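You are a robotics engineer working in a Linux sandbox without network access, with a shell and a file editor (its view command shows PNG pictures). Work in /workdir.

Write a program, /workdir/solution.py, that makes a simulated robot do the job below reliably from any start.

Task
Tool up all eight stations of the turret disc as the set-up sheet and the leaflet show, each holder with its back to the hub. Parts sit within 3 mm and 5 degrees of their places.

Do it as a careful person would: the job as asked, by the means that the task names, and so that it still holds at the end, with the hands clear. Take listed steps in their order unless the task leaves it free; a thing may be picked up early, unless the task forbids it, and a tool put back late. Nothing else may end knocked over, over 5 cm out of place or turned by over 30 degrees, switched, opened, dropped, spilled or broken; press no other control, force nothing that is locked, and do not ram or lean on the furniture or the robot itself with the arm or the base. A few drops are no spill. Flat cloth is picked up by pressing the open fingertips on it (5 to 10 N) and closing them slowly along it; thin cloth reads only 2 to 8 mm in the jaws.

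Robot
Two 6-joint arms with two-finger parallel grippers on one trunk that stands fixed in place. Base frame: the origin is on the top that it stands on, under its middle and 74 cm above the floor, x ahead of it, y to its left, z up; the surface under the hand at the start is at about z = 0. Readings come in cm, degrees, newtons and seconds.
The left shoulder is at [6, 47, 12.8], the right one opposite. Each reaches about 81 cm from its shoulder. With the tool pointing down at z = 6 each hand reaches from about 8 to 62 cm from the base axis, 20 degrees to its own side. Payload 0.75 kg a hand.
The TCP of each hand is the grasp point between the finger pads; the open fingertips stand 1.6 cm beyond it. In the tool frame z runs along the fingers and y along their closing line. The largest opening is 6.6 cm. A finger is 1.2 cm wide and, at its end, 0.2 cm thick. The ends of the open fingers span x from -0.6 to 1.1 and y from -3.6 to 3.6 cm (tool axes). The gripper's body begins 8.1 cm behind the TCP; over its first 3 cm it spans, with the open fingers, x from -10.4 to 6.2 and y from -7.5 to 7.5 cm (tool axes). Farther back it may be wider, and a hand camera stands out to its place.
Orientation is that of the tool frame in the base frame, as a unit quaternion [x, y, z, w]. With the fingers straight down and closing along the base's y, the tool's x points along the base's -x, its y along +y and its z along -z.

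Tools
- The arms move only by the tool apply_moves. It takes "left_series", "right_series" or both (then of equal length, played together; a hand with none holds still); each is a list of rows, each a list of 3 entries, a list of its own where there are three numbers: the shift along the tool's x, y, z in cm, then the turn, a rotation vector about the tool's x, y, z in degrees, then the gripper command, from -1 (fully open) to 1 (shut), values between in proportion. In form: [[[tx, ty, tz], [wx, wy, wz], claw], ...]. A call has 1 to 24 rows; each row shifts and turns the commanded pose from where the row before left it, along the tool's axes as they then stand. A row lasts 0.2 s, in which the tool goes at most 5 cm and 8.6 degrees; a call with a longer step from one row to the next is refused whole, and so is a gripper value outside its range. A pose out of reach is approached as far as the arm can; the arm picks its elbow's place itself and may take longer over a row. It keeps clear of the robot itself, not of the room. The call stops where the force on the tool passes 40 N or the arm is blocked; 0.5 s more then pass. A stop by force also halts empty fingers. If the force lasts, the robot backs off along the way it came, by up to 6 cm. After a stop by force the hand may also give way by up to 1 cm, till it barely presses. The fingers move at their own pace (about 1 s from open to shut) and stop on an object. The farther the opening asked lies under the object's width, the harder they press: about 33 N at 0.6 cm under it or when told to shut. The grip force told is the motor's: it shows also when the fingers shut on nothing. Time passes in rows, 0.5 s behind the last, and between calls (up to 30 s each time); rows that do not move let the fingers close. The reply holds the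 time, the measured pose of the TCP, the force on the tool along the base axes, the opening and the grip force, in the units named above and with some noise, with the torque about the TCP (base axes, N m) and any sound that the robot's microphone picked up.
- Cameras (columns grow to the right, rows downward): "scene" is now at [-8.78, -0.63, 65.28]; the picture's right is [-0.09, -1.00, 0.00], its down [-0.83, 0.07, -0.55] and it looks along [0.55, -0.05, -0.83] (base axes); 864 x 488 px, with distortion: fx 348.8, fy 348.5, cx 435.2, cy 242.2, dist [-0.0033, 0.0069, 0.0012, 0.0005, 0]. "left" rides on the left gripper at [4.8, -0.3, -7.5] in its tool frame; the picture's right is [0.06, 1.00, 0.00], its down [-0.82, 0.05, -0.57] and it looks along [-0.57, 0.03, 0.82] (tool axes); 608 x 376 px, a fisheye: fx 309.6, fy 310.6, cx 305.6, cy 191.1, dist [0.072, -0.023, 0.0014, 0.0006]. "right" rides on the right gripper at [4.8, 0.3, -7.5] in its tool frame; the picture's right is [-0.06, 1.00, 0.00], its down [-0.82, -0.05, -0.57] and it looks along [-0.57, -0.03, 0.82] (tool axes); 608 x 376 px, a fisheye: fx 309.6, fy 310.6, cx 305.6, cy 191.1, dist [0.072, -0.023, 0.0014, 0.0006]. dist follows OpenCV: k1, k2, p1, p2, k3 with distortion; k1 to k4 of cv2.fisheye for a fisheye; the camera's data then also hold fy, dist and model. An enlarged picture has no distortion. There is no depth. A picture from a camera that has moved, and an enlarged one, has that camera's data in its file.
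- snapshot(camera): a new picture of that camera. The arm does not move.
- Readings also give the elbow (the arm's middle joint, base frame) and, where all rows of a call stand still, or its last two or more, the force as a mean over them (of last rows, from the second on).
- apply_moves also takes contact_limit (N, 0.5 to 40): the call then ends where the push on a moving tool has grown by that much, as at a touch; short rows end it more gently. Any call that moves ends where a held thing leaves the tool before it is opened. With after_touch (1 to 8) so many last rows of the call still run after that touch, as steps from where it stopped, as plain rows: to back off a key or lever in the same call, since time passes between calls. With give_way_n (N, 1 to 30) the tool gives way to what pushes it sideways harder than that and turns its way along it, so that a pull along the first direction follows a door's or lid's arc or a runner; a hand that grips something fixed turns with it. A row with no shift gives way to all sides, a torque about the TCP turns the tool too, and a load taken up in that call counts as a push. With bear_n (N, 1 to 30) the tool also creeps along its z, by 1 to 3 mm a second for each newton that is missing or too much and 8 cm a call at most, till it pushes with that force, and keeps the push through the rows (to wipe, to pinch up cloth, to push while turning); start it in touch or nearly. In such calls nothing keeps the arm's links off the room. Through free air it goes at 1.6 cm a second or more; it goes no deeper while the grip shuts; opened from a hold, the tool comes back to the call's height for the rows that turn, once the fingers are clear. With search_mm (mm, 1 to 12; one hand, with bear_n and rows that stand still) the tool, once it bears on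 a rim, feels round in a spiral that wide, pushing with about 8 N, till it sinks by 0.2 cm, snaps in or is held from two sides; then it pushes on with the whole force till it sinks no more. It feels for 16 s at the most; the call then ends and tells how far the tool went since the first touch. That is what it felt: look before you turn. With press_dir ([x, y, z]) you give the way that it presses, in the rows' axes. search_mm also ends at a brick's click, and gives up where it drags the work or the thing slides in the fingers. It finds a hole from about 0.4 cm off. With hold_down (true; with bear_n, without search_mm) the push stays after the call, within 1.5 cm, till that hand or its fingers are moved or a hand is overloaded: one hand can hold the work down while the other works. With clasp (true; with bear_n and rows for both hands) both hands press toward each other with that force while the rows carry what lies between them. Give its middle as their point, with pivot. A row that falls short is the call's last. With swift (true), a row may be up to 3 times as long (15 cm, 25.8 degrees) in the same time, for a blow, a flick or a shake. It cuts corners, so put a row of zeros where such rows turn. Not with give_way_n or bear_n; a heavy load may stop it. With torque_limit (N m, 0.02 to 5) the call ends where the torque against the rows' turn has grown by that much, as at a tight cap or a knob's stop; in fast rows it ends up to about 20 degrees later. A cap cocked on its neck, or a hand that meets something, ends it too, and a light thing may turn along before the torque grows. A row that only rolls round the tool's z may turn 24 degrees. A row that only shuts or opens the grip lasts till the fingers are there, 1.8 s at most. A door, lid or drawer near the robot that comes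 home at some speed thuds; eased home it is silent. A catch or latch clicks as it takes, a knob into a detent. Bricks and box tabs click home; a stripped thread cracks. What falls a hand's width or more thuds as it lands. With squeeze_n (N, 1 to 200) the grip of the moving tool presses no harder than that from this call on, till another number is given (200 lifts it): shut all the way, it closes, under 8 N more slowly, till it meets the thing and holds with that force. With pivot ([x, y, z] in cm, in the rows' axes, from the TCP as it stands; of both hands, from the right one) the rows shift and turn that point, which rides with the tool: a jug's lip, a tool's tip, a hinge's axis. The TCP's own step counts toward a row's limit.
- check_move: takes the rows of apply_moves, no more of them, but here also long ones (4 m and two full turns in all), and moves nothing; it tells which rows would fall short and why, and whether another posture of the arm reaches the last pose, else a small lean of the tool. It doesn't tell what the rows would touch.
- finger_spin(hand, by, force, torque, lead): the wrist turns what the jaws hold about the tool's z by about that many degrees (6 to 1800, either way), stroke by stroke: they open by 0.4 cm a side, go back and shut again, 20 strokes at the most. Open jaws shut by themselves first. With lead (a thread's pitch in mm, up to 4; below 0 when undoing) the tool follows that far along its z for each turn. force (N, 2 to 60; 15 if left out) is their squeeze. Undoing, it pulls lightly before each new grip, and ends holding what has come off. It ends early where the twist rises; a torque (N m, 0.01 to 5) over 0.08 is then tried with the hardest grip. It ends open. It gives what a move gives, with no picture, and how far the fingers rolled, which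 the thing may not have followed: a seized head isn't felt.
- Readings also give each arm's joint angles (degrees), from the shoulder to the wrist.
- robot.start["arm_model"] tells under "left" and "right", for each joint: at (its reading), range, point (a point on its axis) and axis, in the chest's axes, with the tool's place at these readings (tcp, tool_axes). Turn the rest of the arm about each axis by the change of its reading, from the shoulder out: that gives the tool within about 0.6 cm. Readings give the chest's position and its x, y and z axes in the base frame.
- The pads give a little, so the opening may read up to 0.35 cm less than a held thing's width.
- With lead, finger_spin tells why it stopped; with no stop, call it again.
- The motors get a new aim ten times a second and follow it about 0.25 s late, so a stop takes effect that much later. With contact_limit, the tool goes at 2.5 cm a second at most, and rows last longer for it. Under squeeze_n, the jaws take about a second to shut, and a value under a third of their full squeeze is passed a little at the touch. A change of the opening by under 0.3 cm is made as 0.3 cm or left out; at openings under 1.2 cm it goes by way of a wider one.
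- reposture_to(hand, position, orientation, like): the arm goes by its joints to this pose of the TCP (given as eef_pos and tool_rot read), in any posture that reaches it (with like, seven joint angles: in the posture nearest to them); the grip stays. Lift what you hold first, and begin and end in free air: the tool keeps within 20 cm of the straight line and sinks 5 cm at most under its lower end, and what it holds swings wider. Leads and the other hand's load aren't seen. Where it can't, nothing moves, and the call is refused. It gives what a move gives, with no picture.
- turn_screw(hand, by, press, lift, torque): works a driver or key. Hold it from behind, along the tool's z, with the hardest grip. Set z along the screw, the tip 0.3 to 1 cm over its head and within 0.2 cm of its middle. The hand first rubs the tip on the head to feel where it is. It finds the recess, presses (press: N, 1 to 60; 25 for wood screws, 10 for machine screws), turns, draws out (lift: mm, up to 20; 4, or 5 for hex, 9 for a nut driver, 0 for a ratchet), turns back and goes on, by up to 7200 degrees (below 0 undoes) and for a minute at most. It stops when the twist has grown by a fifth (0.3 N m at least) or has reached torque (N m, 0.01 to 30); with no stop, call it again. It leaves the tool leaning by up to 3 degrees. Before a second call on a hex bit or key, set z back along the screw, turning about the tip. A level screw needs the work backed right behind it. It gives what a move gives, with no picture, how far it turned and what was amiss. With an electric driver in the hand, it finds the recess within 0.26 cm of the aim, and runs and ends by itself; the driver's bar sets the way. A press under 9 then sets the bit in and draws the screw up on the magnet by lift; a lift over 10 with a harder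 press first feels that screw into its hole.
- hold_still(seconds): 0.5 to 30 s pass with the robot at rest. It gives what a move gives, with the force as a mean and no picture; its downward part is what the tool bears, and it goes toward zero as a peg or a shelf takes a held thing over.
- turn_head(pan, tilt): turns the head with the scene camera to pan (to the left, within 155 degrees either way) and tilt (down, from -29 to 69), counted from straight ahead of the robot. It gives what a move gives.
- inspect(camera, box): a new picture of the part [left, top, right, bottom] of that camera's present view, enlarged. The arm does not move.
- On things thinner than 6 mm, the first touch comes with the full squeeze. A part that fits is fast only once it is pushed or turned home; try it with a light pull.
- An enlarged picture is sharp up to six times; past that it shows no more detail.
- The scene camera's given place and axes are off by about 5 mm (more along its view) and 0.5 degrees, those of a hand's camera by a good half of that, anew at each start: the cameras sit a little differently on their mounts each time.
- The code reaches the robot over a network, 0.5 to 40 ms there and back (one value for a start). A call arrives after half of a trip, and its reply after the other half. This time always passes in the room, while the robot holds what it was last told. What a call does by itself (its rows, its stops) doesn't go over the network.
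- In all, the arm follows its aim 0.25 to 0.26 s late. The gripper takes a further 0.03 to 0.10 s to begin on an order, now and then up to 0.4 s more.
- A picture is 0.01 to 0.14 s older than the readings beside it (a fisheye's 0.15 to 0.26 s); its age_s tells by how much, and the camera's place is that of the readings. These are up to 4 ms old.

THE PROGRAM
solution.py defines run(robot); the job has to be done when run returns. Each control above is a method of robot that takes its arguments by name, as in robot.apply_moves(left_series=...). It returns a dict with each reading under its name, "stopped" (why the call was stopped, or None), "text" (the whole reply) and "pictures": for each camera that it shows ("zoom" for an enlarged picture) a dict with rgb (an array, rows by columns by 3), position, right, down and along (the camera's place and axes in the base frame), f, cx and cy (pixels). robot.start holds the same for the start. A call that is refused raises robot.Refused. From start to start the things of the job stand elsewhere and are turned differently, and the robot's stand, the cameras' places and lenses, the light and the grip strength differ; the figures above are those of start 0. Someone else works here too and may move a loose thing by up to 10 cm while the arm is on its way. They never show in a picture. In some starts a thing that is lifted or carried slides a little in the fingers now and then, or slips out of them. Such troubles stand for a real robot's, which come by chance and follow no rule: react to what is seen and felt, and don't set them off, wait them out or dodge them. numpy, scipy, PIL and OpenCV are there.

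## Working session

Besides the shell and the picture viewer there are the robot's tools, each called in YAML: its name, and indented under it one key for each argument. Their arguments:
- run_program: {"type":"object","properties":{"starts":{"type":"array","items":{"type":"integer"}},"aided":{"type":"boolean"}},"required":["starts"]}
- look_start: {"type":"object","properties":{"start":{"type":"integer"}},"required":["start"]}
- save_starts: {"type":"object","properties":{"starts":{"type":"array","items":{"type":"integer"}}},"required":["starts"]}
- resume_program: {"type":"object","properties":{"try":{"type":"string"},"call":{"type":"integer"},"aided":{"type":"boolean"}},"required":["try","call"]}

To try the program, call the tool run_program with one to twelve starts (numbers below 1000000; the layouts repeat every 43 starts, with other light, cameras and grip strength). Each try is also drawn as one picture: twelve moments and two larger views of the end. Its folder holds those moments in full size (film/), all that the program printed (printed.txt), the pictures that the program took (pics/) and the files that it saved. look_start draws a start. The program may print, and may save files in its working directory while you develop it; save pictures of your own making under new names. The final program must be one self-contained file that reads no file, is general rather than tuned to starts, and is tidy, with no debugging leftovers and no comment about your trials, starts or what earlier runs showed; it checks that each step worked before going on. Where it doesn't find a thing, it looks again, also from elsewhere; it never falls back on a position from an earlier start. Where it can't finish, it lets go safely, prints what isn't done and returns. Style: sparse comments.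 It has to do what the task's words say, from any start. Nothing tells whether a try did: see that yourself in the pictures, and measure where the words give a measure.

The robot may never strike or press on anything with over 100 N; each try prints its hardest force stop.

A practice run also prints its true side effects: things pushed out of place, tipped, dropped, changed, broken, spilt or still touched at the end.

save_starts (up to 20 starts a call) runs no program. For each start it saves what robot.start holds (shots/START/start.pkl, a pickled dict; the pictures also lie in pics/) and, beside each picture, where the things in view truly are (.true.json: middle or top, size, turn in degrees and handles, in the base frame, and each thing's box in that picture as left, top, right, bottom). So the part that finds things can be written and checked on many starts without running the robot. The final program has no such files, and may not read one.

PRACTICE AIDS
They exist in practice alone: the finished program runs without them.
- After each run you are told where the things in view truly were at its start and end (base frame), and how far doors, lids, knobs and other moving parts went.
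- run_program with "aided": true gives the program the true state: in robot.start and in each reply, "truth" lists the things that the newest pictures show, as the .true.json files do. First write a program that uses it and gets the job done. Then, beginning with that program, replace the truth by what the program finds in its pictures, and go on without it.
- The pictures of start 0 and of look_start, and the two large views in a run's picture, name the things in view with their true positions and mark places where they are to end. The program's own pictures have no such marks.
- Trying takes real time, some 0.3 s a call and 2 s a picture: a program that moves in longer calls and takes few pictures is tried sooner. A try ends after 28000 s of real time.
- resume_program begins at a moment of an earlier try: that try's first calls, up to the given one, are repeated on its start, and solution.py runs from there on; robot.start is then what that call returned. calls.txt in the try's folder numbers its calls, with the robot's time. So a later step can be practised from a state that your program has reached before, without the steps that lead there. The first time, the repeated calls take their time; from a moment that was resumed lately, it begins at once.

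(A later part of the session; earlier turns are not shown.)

run_program:
  starts: [201,202,203,204,205,206,207,208,209,210]

```text
start 201: the program ran to its end; ended at 939 s after 762 calls; force stops 0; side effects: none; picture: runs/037_start201/film.png
truly, at the start (base frame, cm): black turning holder middle [28.0, 33.0, 3.6], turned -90.0 degrees; black turning holder middle [35.0, 33.0, 3.6], turned -90.0 degrees; black turning holder middle [46.7, 38.4, 2.8], turned 174.0 degrees; silver boring holder middle [28.0, 44.1, 3.9], turned -90.0 degrees; silver boring holder middle [35.0, 44.1, 3.9], turned -90.0 degrees; silver boring holder middle [49.5, 27.9, 3.3], turned 157.0 degrees; red station stopper middle [45.2, -8.0, 2.4], turned -157.0 degrees; red station stopper middle [51.1, -23.0, 2.4], turned -43.0 degrees; brass sleeve middle [12.4, -10.4, 1.9], turned -47.0 degrees; brass sleeve middle [37.7, -35.2, 1.9], turned 89.0 degrees; gold spot drill middle [30.5, -24.0, 4.3], turned -90.0 degrees; long reamer middle [37.5, -24.0, 6.2], turned -90.0 degrees; thick black drill middle [37.5, -30.0, 5.7], turned -90.0 degrees; set-up sheet middle [66.5, -15.0, 13.3], turned -87.0 degrees; leaflet middle [64.7, 39.2, 13.3], turned -90.0 degrees
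truly, at the end (base frame, cm): black turning holder middle [25.6, 10.0, 7.0], turned -180.0 degrees; black turning holder middle [45.0, 1.9, 7.0], turned -45.0 degrees; black turning holder middle [45.0, 18.0, 7.0], turned 45.0 degrees; silver boring holder middle [30.1, 3.1, 7.3], turned -135.0 degrees; silver boring holder middle [46.8, 10.0, 7.3], turned 0.0 degrees; silver boring holder middle [30.1, 17.0, 7.3], turned 135.0 degrees; red station stopper middle [37.0, 0.6, 6.4], turned 172.0 degrees; red station stopper middle [37.0, 19.4, 6.4], turned 149.0 degrees; brass sleeve middle [30.2, 16.9, 9.9], turned -60.0 degrees; brass sleeve middle [30.2, 3.2, 9.9], turned 49.0 degrees; gold spot drill middle [30.2, 3.2, 11.5], turned 89.0 degrees; long reamer middle [30.2, 16.9, 13.4], turned 58.0 degrees; thick black drill middle [46.7, 9.9, 12.9], turned -15.0 degrees
All eight stations are tooled up.

start 202: the program ran to its end; ended at 865 s after 729 calls; force stops 0; side effects: none; picture: runs/037_start202/film.png
truly, at the start (base frame, cm): black turning holder middle [18.5, 32.3, 2.8], turned 8.0 degrees; black turning holder middle [30.0, 28.0, 3.6], turned -90.0 degrees; black turning holder middle [46.8, 36.6, 1.8], turned 82.0 degrees; silver boring holder middle [23.0, 39.1, 3.9], turned -90.0 degrees; silver boring holder middle [30.0, 39.1, 3.9], turned -90.0 degrees; silver boring holder middle [44.0, 18.7, 3.3], turned 170.0 degrees; red station stopper middle [40.9, -34.5, 2.4], turned -114.0 degrees; red station stopper middle [13.4, -19.2, 2.4], turned -113.0 degrees; brass sleeve middle [45.3, -28.0, 1.9], turned 33.0 degrees; brass sleeve middle [41.5, -19.4, 1.9], turned -18.0 degrees; gold spot drill middle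 [25.5, -29.0, 4.3], turned -90.0 degrees; long reamer middle [32.5, -29.0, 6.2], turned -90.0 degrees; thick black drill middle [32.5, -35.0, 5.7], turned -90.0 degrees; set-up sheet middle [60.3, -21.7, 13.3], turned -86.0 degrees; leaflet middle [59.8, 36.0, 13.3], turned -86.0 degrees
truly, at the end (base frame, cm): black turning holder middle [40.0, 13.0, 7.0], turned 45.0 degrees; black turning holder middle [20.6, 5.0, 7.0], turned -179.0 degrees; black turning holder middle [40.0, -3.1, 7.0], turned -46.0 degrees; silver boring holder middle [41.8, 5.0, 7.3], turned 0.0 degrees; silver boring holder middle [25.1, -2.0, 7.3], turned -135.0 degrees; silver boring holder middle [25.1, 11.9, 7.3], turned 136.0 degrees; red station stopper middle [32.0, -4.4, 6.4], turned -84.0 degrees; red station stopper middle [32.0, 14.4, 6.4], turned -125.0 degrees; brass sleeve middle [25.1, -1.8, 9.9], turned -149.0 degrees; brass sleeve middle [25.2, 11.9, 9.9], turned -91.0 degrees; gold spot drill middle [25.1, -1.8, 11.5], turned -106.0 degrees; long reamer middle [25.2, 11.9, 13.4], turned 75.0 degrees; thick black drill middle [41.7, 4.9, 12.9], turned -105.0 degrees; leaflet middle [59.8, 36.0, 13.3], turned -86.0 degrees
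All eight stations are tooled up.

start 203: the program ran to its end; ended at 962 s after 777 calls; force stops 0; side effects: none; picture: runs/037_start203/film.png
truly, at the start (base frame, cm): black turning holder middle [5.4, 30.4, 1.8], turned -101.0 degrees; black turning holder middle [30.0, 23.0, 3.6], turned -90.0 degrees; black turning holder middle [33.2, 15.8, 1.3], turned 167.0 degrees; silver boring holder middle [23.0, 34.1, 3.9], turned -90.0 degrees; silver boring holder middle [30.0, 34.1, 3.9], turned -90.0 degrees; silver boring holder middle [45.5, 23.5, 3.3], turned -156.0 degrees; red station stopper middle [16.0, -16.1, 2.4], turned -33.0 degrees; red station stopper middle [17.2, -35.3, 2.4], turned -58.0 degrees; brass sleeve middle [17.7, -8.0, 1.9], turned -42.0 degrees; brass sleeve middle [42.0, -40.6, 1.9], turned -74.0 degrees; gold spot drill middle [25.5, -34.0, 4.3], turned -90.0 degrees; long reamer middle [32.5, -34.0, 6.2], turned -90.0 degrees; thick black drill middle [32.5, -40.0, 5.7], turned -90.0 degrees; leaflet middle [60.6, 22.8, 13.3], turned -92.0 degrees; set-up sheet middle [57.6, -23.3, 13.3], turned -91.0 degrees
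truly, at the end (base frame, cm): black turning holder middle [20.6, 0.0, 7.0], turned 179.0 degrees; black turning holder middle [40.1, 8.0, 7.0], turned 45.0 degrees; black turning holder middle [40.0, -8.1, 7.0], turned -45.0 degrees; silver boring holder middle [25.1, -6.9, 7.3], turned -135.0 degrees; silver boring holder middle [41.8, 0.0, 7.3], turned 0.0 degrees; silver boring holder middle [25.1, 6.9, 7.3], turned 135.0 degrees; red station stopper middle [32.0, 9.4, 6.4], turned -78.0 degrees; red station stopper middle [32.0, -9.4, 6.4], turned -118.0 degrees; brass sleeve middle [25.2, -6.8, 9.9], turned -117.0 degrees; brass sleeve middle [25.2, 6.9, 9.9], turned -60.0 degrees; gold spot drill middle [25.2, -6.8, 11.5], turned -105.0 degrees; long reamer middle [25.2, 6.9, 13.4], turned -15.0 degrees; thick black drill middle [41.7, -0.1, 12.9], turned 61.0 degrees
All eight stations are tooled up.

start 204: the program ran to its end; ended at 1024 s after 818 calls; force stops 0; side effects: none; picture: runs/037_start204/film.png
truly, at the start (base frame, cm): black turning holder middle [23.0, 28.0, 3.6], turned -90.0 degrees; black turning holder middle [30.0, 28.0, 3.6], turned -90.0 degrees; black turning holder middle [42.6, 26.1, 2.8], turned -164.0 degrees; silver boring holder middle [3.4, 28.8, 3.3], turned 132.0 degrees; silver boring holder middle [30.0, 39.1, 3.9], turned -90.0 degrees; silver boring holder middle [44.8, 38.5, 3.3], turned 18.0 degrees; red station stopper middle [13.0, 4.6, 2.4], turned 143.0 degrees; red station stopper middle [43.0, -41.6, 2.4], turned 110.0 degrees; brass sleeve middle [9.7, -17.3, 1.9], turned -74.0 degrees; brass sleeve middle [37.2, -10.2, 1.9], turned -64.0 degrees; gold spot drill middle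 [25.5, -29.0, 4.3], turned -90.0 degrees; long reamer middle [32.5, -29.0, 6.2], turned -90.0 degrees; thick black drill middle [32.5, -35.0, 5.7], turned -90.0 degrees; set-up sheet middle [59.0, -17.6, 13.3], turned -94.0 degrees; leaflet middle [60.3, 30.8, 13.3], turned -89.0 degrees
truly, at the end (base frame, cm): black turning holder middle [40.1, 13.1, 7.0], turned 45.0 degrees; black turning holder middle [40.0, -3.0, 7.0], turned -45.0 degrees; black turning holder middle [20.6, 5.0, 7.0], turned 180.0 degrees; silver boring holder middle [25.0, 12.0, 7.3], turned 135.0 degrees; silver boring holder middle [25.1, -1.9, 7.3], turned -135.0 degrees; silver boring holder middle [41.8, 5.0, 7.3], turned -1.0 degrees; red station stopper middle [32.0, 14.4, 6.4], turned 69.0 degrees; red station stopper middle [32.0, -4.4, 6.4], turned 172.0 degrees; brass sleeve middle [25.1, -1.9, 9.9], turned 177.0 degrees; gold spot drill middle [25.2, -1.9, 11.5], turned -59.0 degrees; long reamer middle [25.2, 11.9, 13.4], turned 15.0 degrees; thick black drill middle [41.8, 5.0, 12.9], turned 74.0 degrees; leaflet middle [60.3, 30.8, 13.3], turned -89.0 degrees
All eight stations are tooled up.

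start 205: the program ran to its end; ended at 1013 s after 810 calls; force stops 0; side effects: none; picture: runs/037_start205/film.png
truly, at the start (base frame, cm): black turning holder middle [20.5, 31.5, 1.3], turned -54.0 degrees; black turning holder middle [35.0, 18.0, 3.6], turned -90.0 degrees; black turning holder middle [48.0, 28.6, 2.8], turned -149.0 degrees; silver boring holder middle [18.8, 22.8, 3.3], turned 33.0 degrees; silver boring holder middle [35.0, 29.1, 3.9], turned -90.0 degrees; silver boring holder middle [48.7, 11.1, 3.3], turned 50.0 degrees; red station stopper middle [46.1, -23.0, 2.4], turned 125.0 degrees; red station stopper middle [16.3, -27.3, 2.4], turned 40.0 degrees; brass sleeve middle [25.9, -38.5, 1.9], turned 74.0 degrees; brass sleeve middle [26.6, -48.9, 2.0], turned 33.0 degrees; gold spot drill middle [30.5, -39.0, 4.3], turned -90.0 degrees; long reamer middle [37.5, -39.0, 6.2], turned -90.0 degrees; thick black drill middle [37.5, -45.0, 5.7], turned -90.0 degrees; leaflet middle [66.6, 18.8, 13.3], turned -90.0 degrees; set-up sheet middle [67.0, -25.8, 13.3], turned -92.0 degrees
truly, at the end (base frame, cm): black turning holder middle [45.0, -13.1, 7.0], turned -46.0 degrees; black turning holder middle [45.1, 3.1, 7.0], turned 45.0 degrees; black turning holder middle [25.6, -5.0, 7.0], turned -180.0 degrees; silver boring holder middle [30.1, -11.9, 7.3], turned -135.0 degrees; silver boring holder middle [46.8, -5.0, 7.3], turned 0.0 degrees; silver boring holder middle [30.1, 1.9, 7.3], turned 135.0 degrees; red station stopper middle [37.0, 4.4, 6.4], turned 86.0 degrees; red station stopper middle [37.0, -14.4, 6.4], turned -64.0 degrees; brass sleeve middle [30.1, 1.9, 9.9], turned 90.0 degrees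; brass sleeve middle [30.2, -11.9, 9.9], turned -41.0 degrees; gold spot drill middle [30.2, -11.9, 11.5], turned -135.0 degrees; long reamer middle [30.1, 1.9, 13.4], turned 30.0 degrees; thick black drill middle [46.7, -5.1, 12.9], turned -180.0 degrees
All eight stations are tooled up.

start 206: the program ran to its end; ended at 951 s after 782 calls; force stops 0; side effects: none; picture: runs/037_start206/film.png
truly, at the start (base frame, cm): black turning holder middle [12.6, 32.1, 1.8], turned 89.0 degrees; black turning holder middle [35.0, 23.0, 3.6], turned -90.0 degrees; black turning holder middle [49.1, 17.1, 1.8], turned -59.0 degrees; silver boring holder middle [19.9, 32.9, 3.3], turned -17.0 degrees; silver boring holder middle [35.0, 34.1, 3.9], turned -90.0 degrees; silver boring holder middle [50.6, 38.3, 3.3], turned -154.0 degrees; red station stopper middle [18.0, -8.3, 2.4], turned 176.0 degrees; red station stopper middle [50.1, -18.1, 2.4], turned -157.0 degrees; brass sleeve middle [25.8, -33.0, 1.9], turned 66.0 degrees; brass sleeve middle [21.8, -23.8, 1.9], turned 3.0 degrees; gold spot drill middle [30.5, -34.0, 4.3], turned -90.0 degrees; long reamer middle [37.5, -34.0, 6.2], turned -90.0 degrees; thick black drill middle [37.5, -40.0, 5.7], turned -90.0 degrees; leaflet middle [66.9, 22.5, 13.3], turned -90.0 degrees; set-up sheet middle [64.9, -23.8, 13.3], turned -94.0 degrees
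truly, at the end (base frame, cm): black turning holder middle [25.6, 0.0, 7.0], turned -180.0 degrees; black turning holder middle [45.0, 8.1, 7.0], turned 45.0 degrees; black turning holder middle [45.1, -8.1, 7.0], turned -45.0 degrees; silver boring holder middle [46.8, 0.0, 7.3], turned 0.0 degrees; silver boring holder middle [30.1, -6.9, 7.3], turned -135.0 degrees; silver boring holder middle [30.1, 6.9, 7.3], turned 135.0 degrees; red station stopper middle [37.0, 9.4, 6.4], turned -139.0 degrees; red station stopper middle [37.0, -9.4, 6.4], turned 69.0 degrees; brass sleeve middle [30.2, 6.9, 9.9], turned 142.0 degrees; brass sleeve middle [30.2, -6.8, 9.9], turned -164.0 degrees; gold spot drill middle [30.2, -6.8, 11.5], turned -14.0 degrees; long reamer middle [30.1, 6.9, 13.4], turned 45.0 degrees; thick black drill middle [46.7, 0.0, 12.9], turned -150.0 degrees
All eight stations are tooled up.

start 207: the program ran to its end; ended at 991 s after 809 calls; force stops 0; side effects: none; picture: runs/037_start207/film.png
truly, at the start (base frame, cm): black turning holder middle [19.4, 27.8, 1.8], turned -78.0 degrees; black turning holder middle [35.0, 23.0, 3.6], turned -90.0 degrees; black turning holder middle [50.6, 30.8, 1.8], turned -16.0 degrees; silver boring holder middle [28.0, 34.1, 3.9], turned -90.0 degrees; silver boring holder middle [35.0, 34.1, 3.9], turned -90.0 degrees; silver boring holder middle [43.8, 15.2, 3.3], turned 162.0 degrees; red station stopper middle [11.0, -16.7, 2.4], turned -115.0 degrees; red station stopper middle [39.1, -17.0, 2.4], turned -174.0 degrees; brass sleeve middle [23.0, -19.8, 1.9], turned 62.0 degrees; brass sleeve middle [47.0, -14.9, 1.9], turned 146.0 degrees; gold spot drill middle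 [30.5, -34.0, 4.3], turned -90.0 degrees; long reamer middle [37.5, -34.0, 6.2], turned -90.0 degrees; thick black drill middle [37.5, -40.0, 5.7], turned -90.0 degrees; set-up sheet middle [65.9, -22.5, 13.3], turned -89.0 degrees; leaflet middle [66.2, 26.5, 13.3], turned -88.0 degrees
truly, at the end (base frame, cm): black turning holder middle [25.6, 0.0, 7.0], turned -180.0 degrees; black turning holder middle [45.1, 8.1, 7.0], turned 45.0 degrees; black turning holder middle [45.0, -8.1, 7.0], turned -46.0 degrees; silver boring holder middle [30.1, 6.9, 7.3], turned 134.0 degrees; silver boring holder middle [46.8, 0.0, 7.3], turned 1.0 degrees; silver boring holder middle [30.1, -6.9, 7.3], turned -135.0 degrees; red station stopper middle [37.0, 9.4, 6.4], turned -145.0 degrees; red station stopper middle [37.0, -9.4, 6.4], turned 7.0 degrees; brass sleeve middle [30.1, 6.8, 9.9], turned 90.0 degrees; brass sleeve middle [30.2, -6.8, 9.9], turned -150.0 degrees; gold spot drill middle [30.2, -6.8, 11.5], turned -165.0 degrees; long reamer middle [30.1, 6.8, 13.4], turned 150.0 degrees; thick black drill middle [46.7, 0.0, 12.9], turned 166.0 degrees
All eight stations are tooled up.

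start 208: the program ran to its end; ended at 885 s after 733 calls; force stops 0; side effects: none; picture: runs/037_start208/film.png
truly, at the start (base frame, cm): black turning holder middle [13.1, 19.0, 1.8], turned -8.0 degrees; black turning holder middle [35.0, 23.0, 3.6], turned -90.0 degrees; black turning holder middle [51.5, 15.0, 1.3], turned -82.0 degrees; silver boring holder middle [13.3, 30.8, 3.3], turned -156.0 degrees; silver boring holder middle [35.0, 34.1, 3.9], turned -90.0 degrees; silver boring holder middle [51.4, 25.8, 3.3], turned 101.0 degrees; red station stopper middle [45.0, -38.5, 2.4], turned 101.0 degrees; red station stopper middle [48.8, -29.2, 2.4], turned -176.0 degrees; brass sleeve middle [45.1, -16.6, 1.9], turned -95.0 degrees; brass sleeve middle [22.2, -26.9, 1.9], turned -176.0 degrees; gold spot drill middle [30.5, -34.0, 4.3], turned -90.0 degrees; long reamer middle [37.5, -34.0, 6.2], turned -90.0 degrees; thick black drill middle [37.5, -40.0, 5.7], turned -90.0 degrees; set-up sheet middle [63.6, -23.1, 13.3], turned -93.0 degrees; leaflet middle [65.2, 23.0, 13.3], turned -89.0 degrees; masking tape middle [68.0, -56.0, 1.3], turned -90.0 degrees
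truly, at the end (base frame, cm): black turning holder middle [25.6, 0.0, 7.0], turned -180.0 degrees; black turning holder middle [45.0, 8.1, 7.0], turned 46.0 degrees; black turning holder middle [45.0, -8.0, 7.0], turned -45.0 degrees; silver boring holder middle [30.1, 7.0, 7.3], turned 135.0 degrees; silver boring holder middle [30.1, -6.9, 7.3], turned -135.0 degrees; silver boring holder middle [46.8, 0.0, 7.3], turned 1.0 degrees; red station stopper middle [37.0, 9.4, 6.4], turned 102.0 degrees; red station stopper middle [37.0, -9.4, 6.4], turned 124.0 degrees; brass sleeve middle [30.2, -6.9, 9.9], turned 100.0 degrees; brass sleeve middle [30.1, 6.9, 9.9], turned -38.0 degrees; gold spot drill middle [30.2, -6.9, 11.5], turned 113.0 degrees; long reamer middle [30.1, 6.9, 13.4], turned 46.0 degrees; thick black drill middle [46.7, 0.1, 12.9], turned -89.0 degrees
All eight stations are tooled up.

start 209: the program ran to its end; ended at 1085 s after 881 calls; force stops 1, the hardest at 40 N; side effects: none; picture: runs/037_start209/film.png
truly, at the start (base frame, cm): black turning holder middle [28.0, 23.0, 3.6], turned -90.0 degrees; black turning holder middle [35.0, 23.0, 3.6], turned -90.0 degrees; black turning holder middle [42.0, 23.0, 3.6], turned -90.0 degrees; silver boring holder middle [28.0, 34.1, 3.9], turned -90.0 degrees; silver boring holder middle [35.0, 34.1, 3.9], turned -90.0 degrees; silver boring holder middle [50.0, 23.4, 3.3], turned -61.0 degrees; red station stopper middle [10.8, -2.4, 2.4], turned -161.0 degrees; red station stopper middle [46.8, -14.3, 2.4], turned -75.0 degrees; brass sleeve middle [19.9, -23.1, 1.9], turned -8.0 degrees; brass sleeve middle [32.8, -14.5, 1.9], turned -22.0 degrees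; gold spot drill middle [30.5, -34.0, 4.3], turned -90.0 degrees; long reamer middle [37.5, -34.0, 6.2], turned -90.0 degrees; thick black drill middle [37.5, -40.0, 5.7], turned -90.0 degrees; set-up sheet middle [64.8, -27.0, 13.3], turned -89.0 degrees; leaflet middle [66.9, 27.2, 13.3], turned -91.0 degrees
truly, at the end (base frame, cm): black turning holder middle [45.1, 8.0, 7.0], turned 45.0 degrees; black turning holder middle [25.6, 0.0, 7.0], turned 180.0 degrees; black turning holder middle [45.1, -8.1, 7.0], turned -46.0 degrees; silver boring holder middle [46.8, 0.0, 7.3], turned 1.0 degrees; silver boring holder middle [30.0, -6.9, 7.3], turned -135.0 degrees; silver boring holder middle [30.1, 6.9, 7.3], turned 136.0 degrees; red station stopper middle [37.0, 9.4, 6.4], turned -116.0 degrees; red station stopper middle [37.0, -9.4, 6.4], turned -89.0 degrees; brass sleeve middle [30.1, -6.8, 9.9], turned 140.0 degrees; brass sleeve middle [30.1, 6.8, 9.9], turned -39.0 degrees; gold spot drill middle [30.1, -6.8, 11.5], turned 104.0 degrees; long reamer middle [30.1, 6.8, 13.4], turned 91.0 degrees; thick black drill middle [46.7, 0.0, 12.9], turned 165.0 degrees
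All eight stations are tooled up.

start 210: the program ran to its end; ended at 947 s after 764 calls; force stops 0; side effects: none; picture: runs/037_start210/film.png
truly, at the start (base frame, cm): black turning holder middle [18.6, 29.7, 1.8], turned -159.0 degrees; black turning holder middle [35.0, 23.0, 3.6], turned -90.0 degrees; black turning holder middle [51.2, 24.4, 1.8], turned -40.0 degrees; silver boring holder middle [28.0, 34.1, 3.9], turned -90.0 degrees; silver boring holder middle [35.0, 34.1, 3.9], turned -90.0 degrees; silver boring holder middle [50.7, 32.7, 3.3], turned -101.0 degrees; red station stopper middle [28.5, -14.1, 2.4], turned 43.0 degrees; red station stopper middle [47.2, -13.6, 2.4], turned -40.0 degrees; brass sleeve middle [26.1, -27.5, 1.9], turned 172.0 degrees; brass sleeve middle [25.9, -32.9, 1.9], turned -22.0 degrees; gold spot drill middle [30.5, -34.0, 4.3], turned -90.0 degrees; long reamer middle [37.5, -34.0, 6.2], turned -90.0 degrees; thick black drill middle [37.5, -40.0, 5.7], turned -90.0 degrees; set-up sheet middle [66.4, -20.6, 13.3], turned -88.0 degrees; leaflet middle [66.6, 28.1, 13.3], turned -87.0 degrees
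truly, at the end (base frame, cm): black turning holder middle [45.1, 8.1, 7.0], turned 45.0 degrees; black turning holder middle [25.6, 0.0, 7.0], turned 180.0 degrees; black turning holder middle [45.0, -8.1, 7.0], turned -45.0 degrees; silver boring holder middle [30.1, -6.9, 7.3], turned -135.0 degrees; silver boring holder middle [46.8, 0.0, 7.3], turned 0.0 degrees; silver boring holder middle [30.1, 6.9, 7.3], turned 135.0 degrees; red station stopper middle [37.0, -9.4, 6.4], turned 100.0 degrees; red station stopper middle [37.0, 9.4, 6.4], turned -41.0 degrees; brass sleeve middle [30.2, -6.8, 9.9], turned -40.0 degrees; brass sleeve middle [30.2, 6.8, 9.9], turned 53.0 degrees; gold spot drill middle [30.2, -6.8, 11.5], turned 179.0 degrees; long reamer middle [30.2, 6.8, 13.4], turned -31.0 degrees; thick black drill middle [46.7, 0.0, 12.9], turned -121.0 degrees
All eight stations are tooled up.
```

```bash
cd /workdir; ls -d runs/037*; ls runs/037_start209 | head -20; echo; for d in runs/037_start*; do echo "== $d: $(wc -l < $d/calls.txt) calls"; cat $d/printed.txt | head -20; done; echo; head -5 runs/037_start209/calls.txt | cut -c1-300
```

```text
runs/037_start201
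runs/037_start202
runs/037_start203
runs/037_start204
runs/037_start205
runs/037_start206
runs/037_start207
runs/037_start208
runs/037_start209
runs/037_start210
calls.txt
film
film.png
pics
printed.txt
solution.py

== runs/037_start201: 762 calls
All eight stations are tooled up.
== runs/037_start202: 729 calls
All eight stations are tooled up.
== runs/037_start203: 777 calls
All eight stations are tooled up.
== runs/037_start204: 818 calls
All eight stations are tooled up.
== runs/037_start205: 810 calls
All eight stations are tooled up.
== runs/037_start206: 782 calls
All eight stations are tooled up.
== runs/037_start207: 809 calls
All eight stations are tooled up.
== runs/037_start208: 733 calls
All eight stations are tooled up.
== runs/037_start209: 881 calls
All eight stations are tooled up.
== runs/037_start210: 764 calls
All eight stations are tooled up.

1 1.3 s reposture_to
2 2.6 s apply_moves
3 3.3 s reposture_to
4 4.6 s apply_moves
5 4.7 s check_move
```

```bash
cd /workdir; for d in runs/037_start*; do echo "== $d"; grep -inE 'left the tool|leaves|thud|slip|force|blocked|refus' $d/calls.txt | cut -c1-260 | head -20; done; md5sum solution.py; wc -l solution.py
```

```text
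== runs/037_start201
== runs/037_start202
== runs/037_start203
== runs/037_start204
== runs/037_start205
== runs/037_start206
== runs/037_start207
== runs/037_start208
== runs/037_start209
== runs/037_start210
0fd190f7500fb67c468df2ab6091fd70  solution.py
2176 solution.py
```

```bash
cd /workdir; cut -d' ' -f4- runs/037_start209/calls.txt | sort | uniq -c | sort -rn | head; echo; for d in runs/037_start*; do echo "$d: $(cut -d' ' -f4- $d/calls.txt | sort | uniq -c | sort -rn | awk '{printf "%s=%s ", $2, $1}')  $(tail -1 $d/calls.txt)"; done; ls runs/037_start209/pics | head; ls runs/037_start209/pics | wc -l; ls runs/037_start209/film; cat runs/037_start209/pics/$(ls runs/037_start209/pics | grep json | head -1)
```

```text
    614 apply_moves
    146 inspect
    103 check_move
     18 reposture_to

runs/037_start201: apply_moves=527 inspect=132 check_move=87 reposture_to=16   762 938.8 s apply_moves
runs/037_start202: apply_moves=500 inspect=128 check_move=85 reposture_to=16   729 865.5 s apply_moves
runs/037_start203: apply_moves=530 inspect=134 check_move=96 reposture_to=17   777 961.9 s apply_moves
runs/037_start204: apply_moves=558 inspect=144 check_move=99 reposture_to=17   818 1023.5 s apply_moves
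runs/037_start205: apply_moves=561 inspect=136 check_move=96 reposture_to=17   810 1012.7 s apply_moves
runs/037_start206: apply_moves=535 inspect=134 check_move=95 reposture_to=18   782 950.9 s apply_moves
runs/037_start207: apply_moves=552 inspect=140 check_move=100 reposture_to=17   809 990.9 s apply_moves
runs/037_start208: apply_moves=504 inspect=128 check_move=85 reposture_to=16   733 885.3 s apply_moves
runs/037_start209: apply_moves=614 inspect=146 check_move=103 reposture_to=18   881 1085.0 s apply_moves
runs/037_start210: apply_moves=526 inspect=131 check_move=90 reposture_to=17   764 946.8 s apply_moves
000_left.json
000_left.png
000_right.json
000_right.png
000_scene.json
000_scene.png
010_zoom.json
010_zoom.png
016_zoom.json
016_zoom.png
298
00_0s.png
01_44s.png
02_84s.png
03_108s.png
04_158s.png
05_258s.png
06_356s.png
07_491s.png
08_682s.png
09_796s.png
10_930s.png
11_1085s.png
{"position": [27.84, 12.92, 31.84], "right": [-0.0554, 0.9983, 0.0152], "down": [0.8227, 0.0371, 0.5673], "along": [0.5658, 0.044, -0.8234], "f": 309.6, "cx": 305.6, "cy": 191.1, "fy": 310.6, "dist": [0.072, -0.023, 0.0014, 0.0006], "model": "fisheye", "age_s": 0.216}
```

View /workdir/runs/037_start209/film.png

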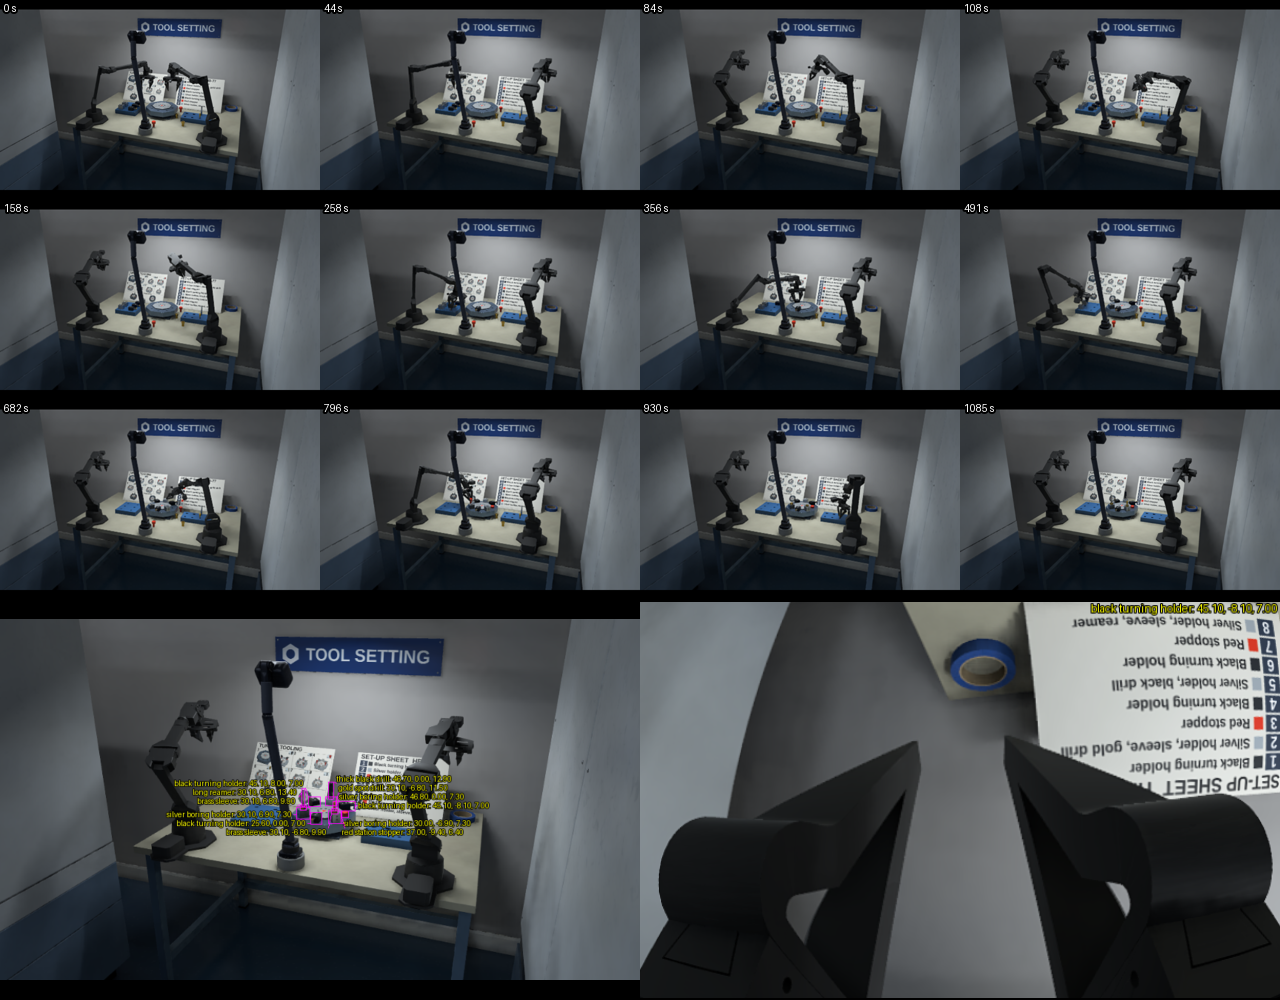

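View /workdir/runs/037_start204/film.png

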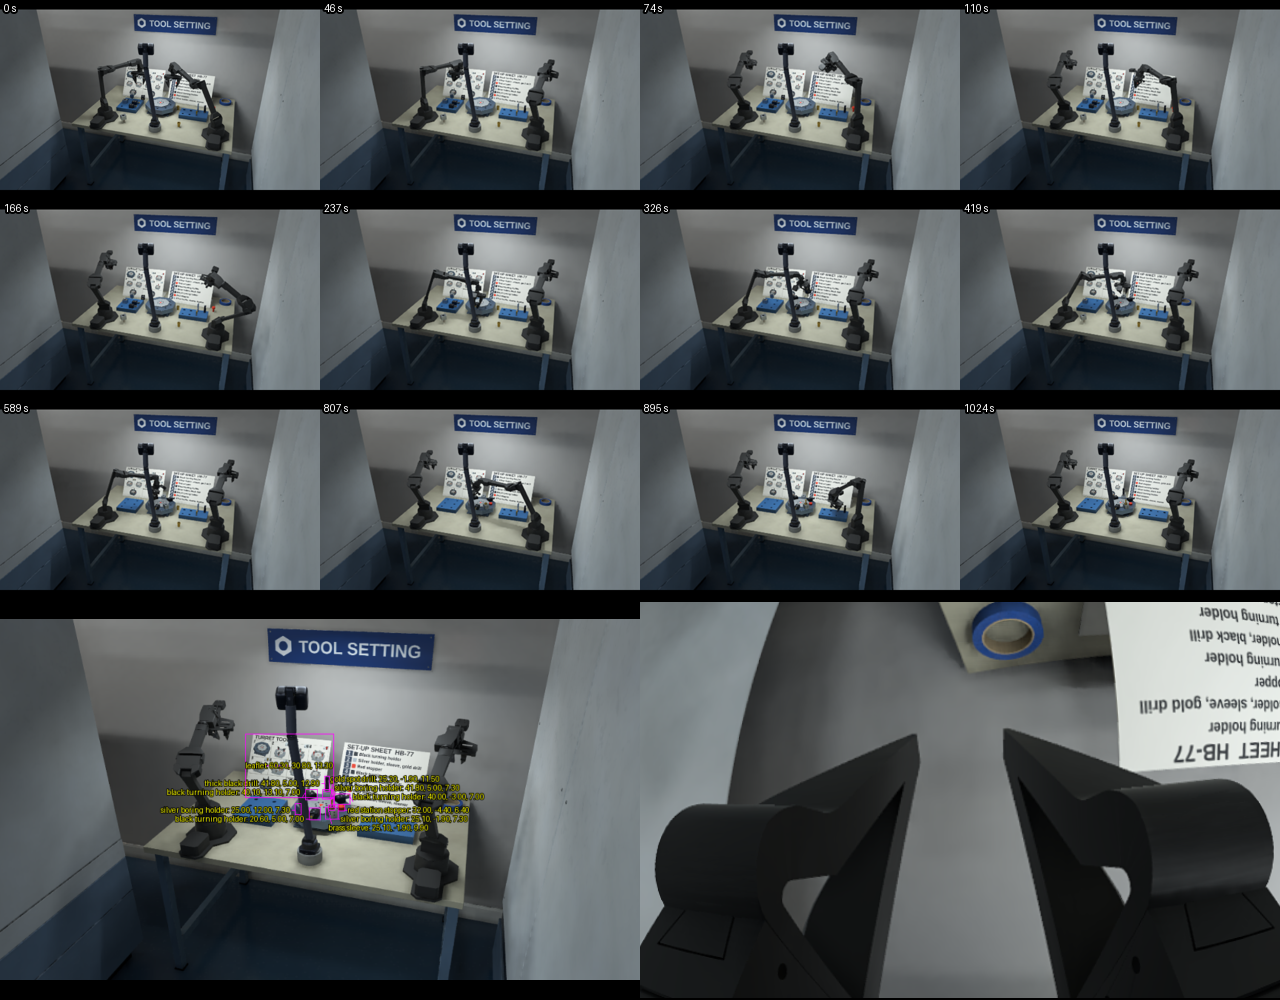

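```bash
cd /workdir; cat > tmp/mont.py <<'E'
import sys, glob, cv2, numpy as np
d, lo, hi, out = sys.argv[1], int(sys.argv[2]), int(sys.argv[3]), sys.argv[4]
w = int(sys.argv[5]) if len(sys.argv) > 5 else 320
fs = sorted(glob.glob(d + '/pics/*_zoom.png'))
fs = [f for f in fs if lo <= int(f.split('/')[-1].split('_')[0]) <= hi]
h = w * 3 // 4
cols = 1600 // w
tiles = []
for f in fs:
    im = cv2.imread(f); s = min(w / im.shape[1], h / im.shape[0])
    im = cv2.resize(im, None, fx=s, fy=s, interpolation=cv2.INTER_AREA)
    t = np.zeros((h, w, 3), np.uint8); t[:im.shape[0], :im.shape[1]] = im[:h, :w]
    cv2.putText(t, f.split('/')[-1].split('_')[0], (3, 16), 0, 0.55, (0, 255, 255), 2)
    tiles.append(t)
while len(tiles) % cols: tiles.append(np.zeros((h, w, 3), np.uint8))
cv2.imwrite(out, np.vstack([np.hstack(tiles[i:i + cols]) for i in range(0, len(tiles), cols)]))
print(len(fs))
E
python3 tmp/mont.py runs/037_start204 770 900 tmp/m204.png 400; python3 tmp/mont.py runs/037_start209 230 600 tmp/m209a.png 228; python3 tmp/mont.py runs/037_start209 601 900 tmp/m209b.png 228
```

```text
15
52
43
```

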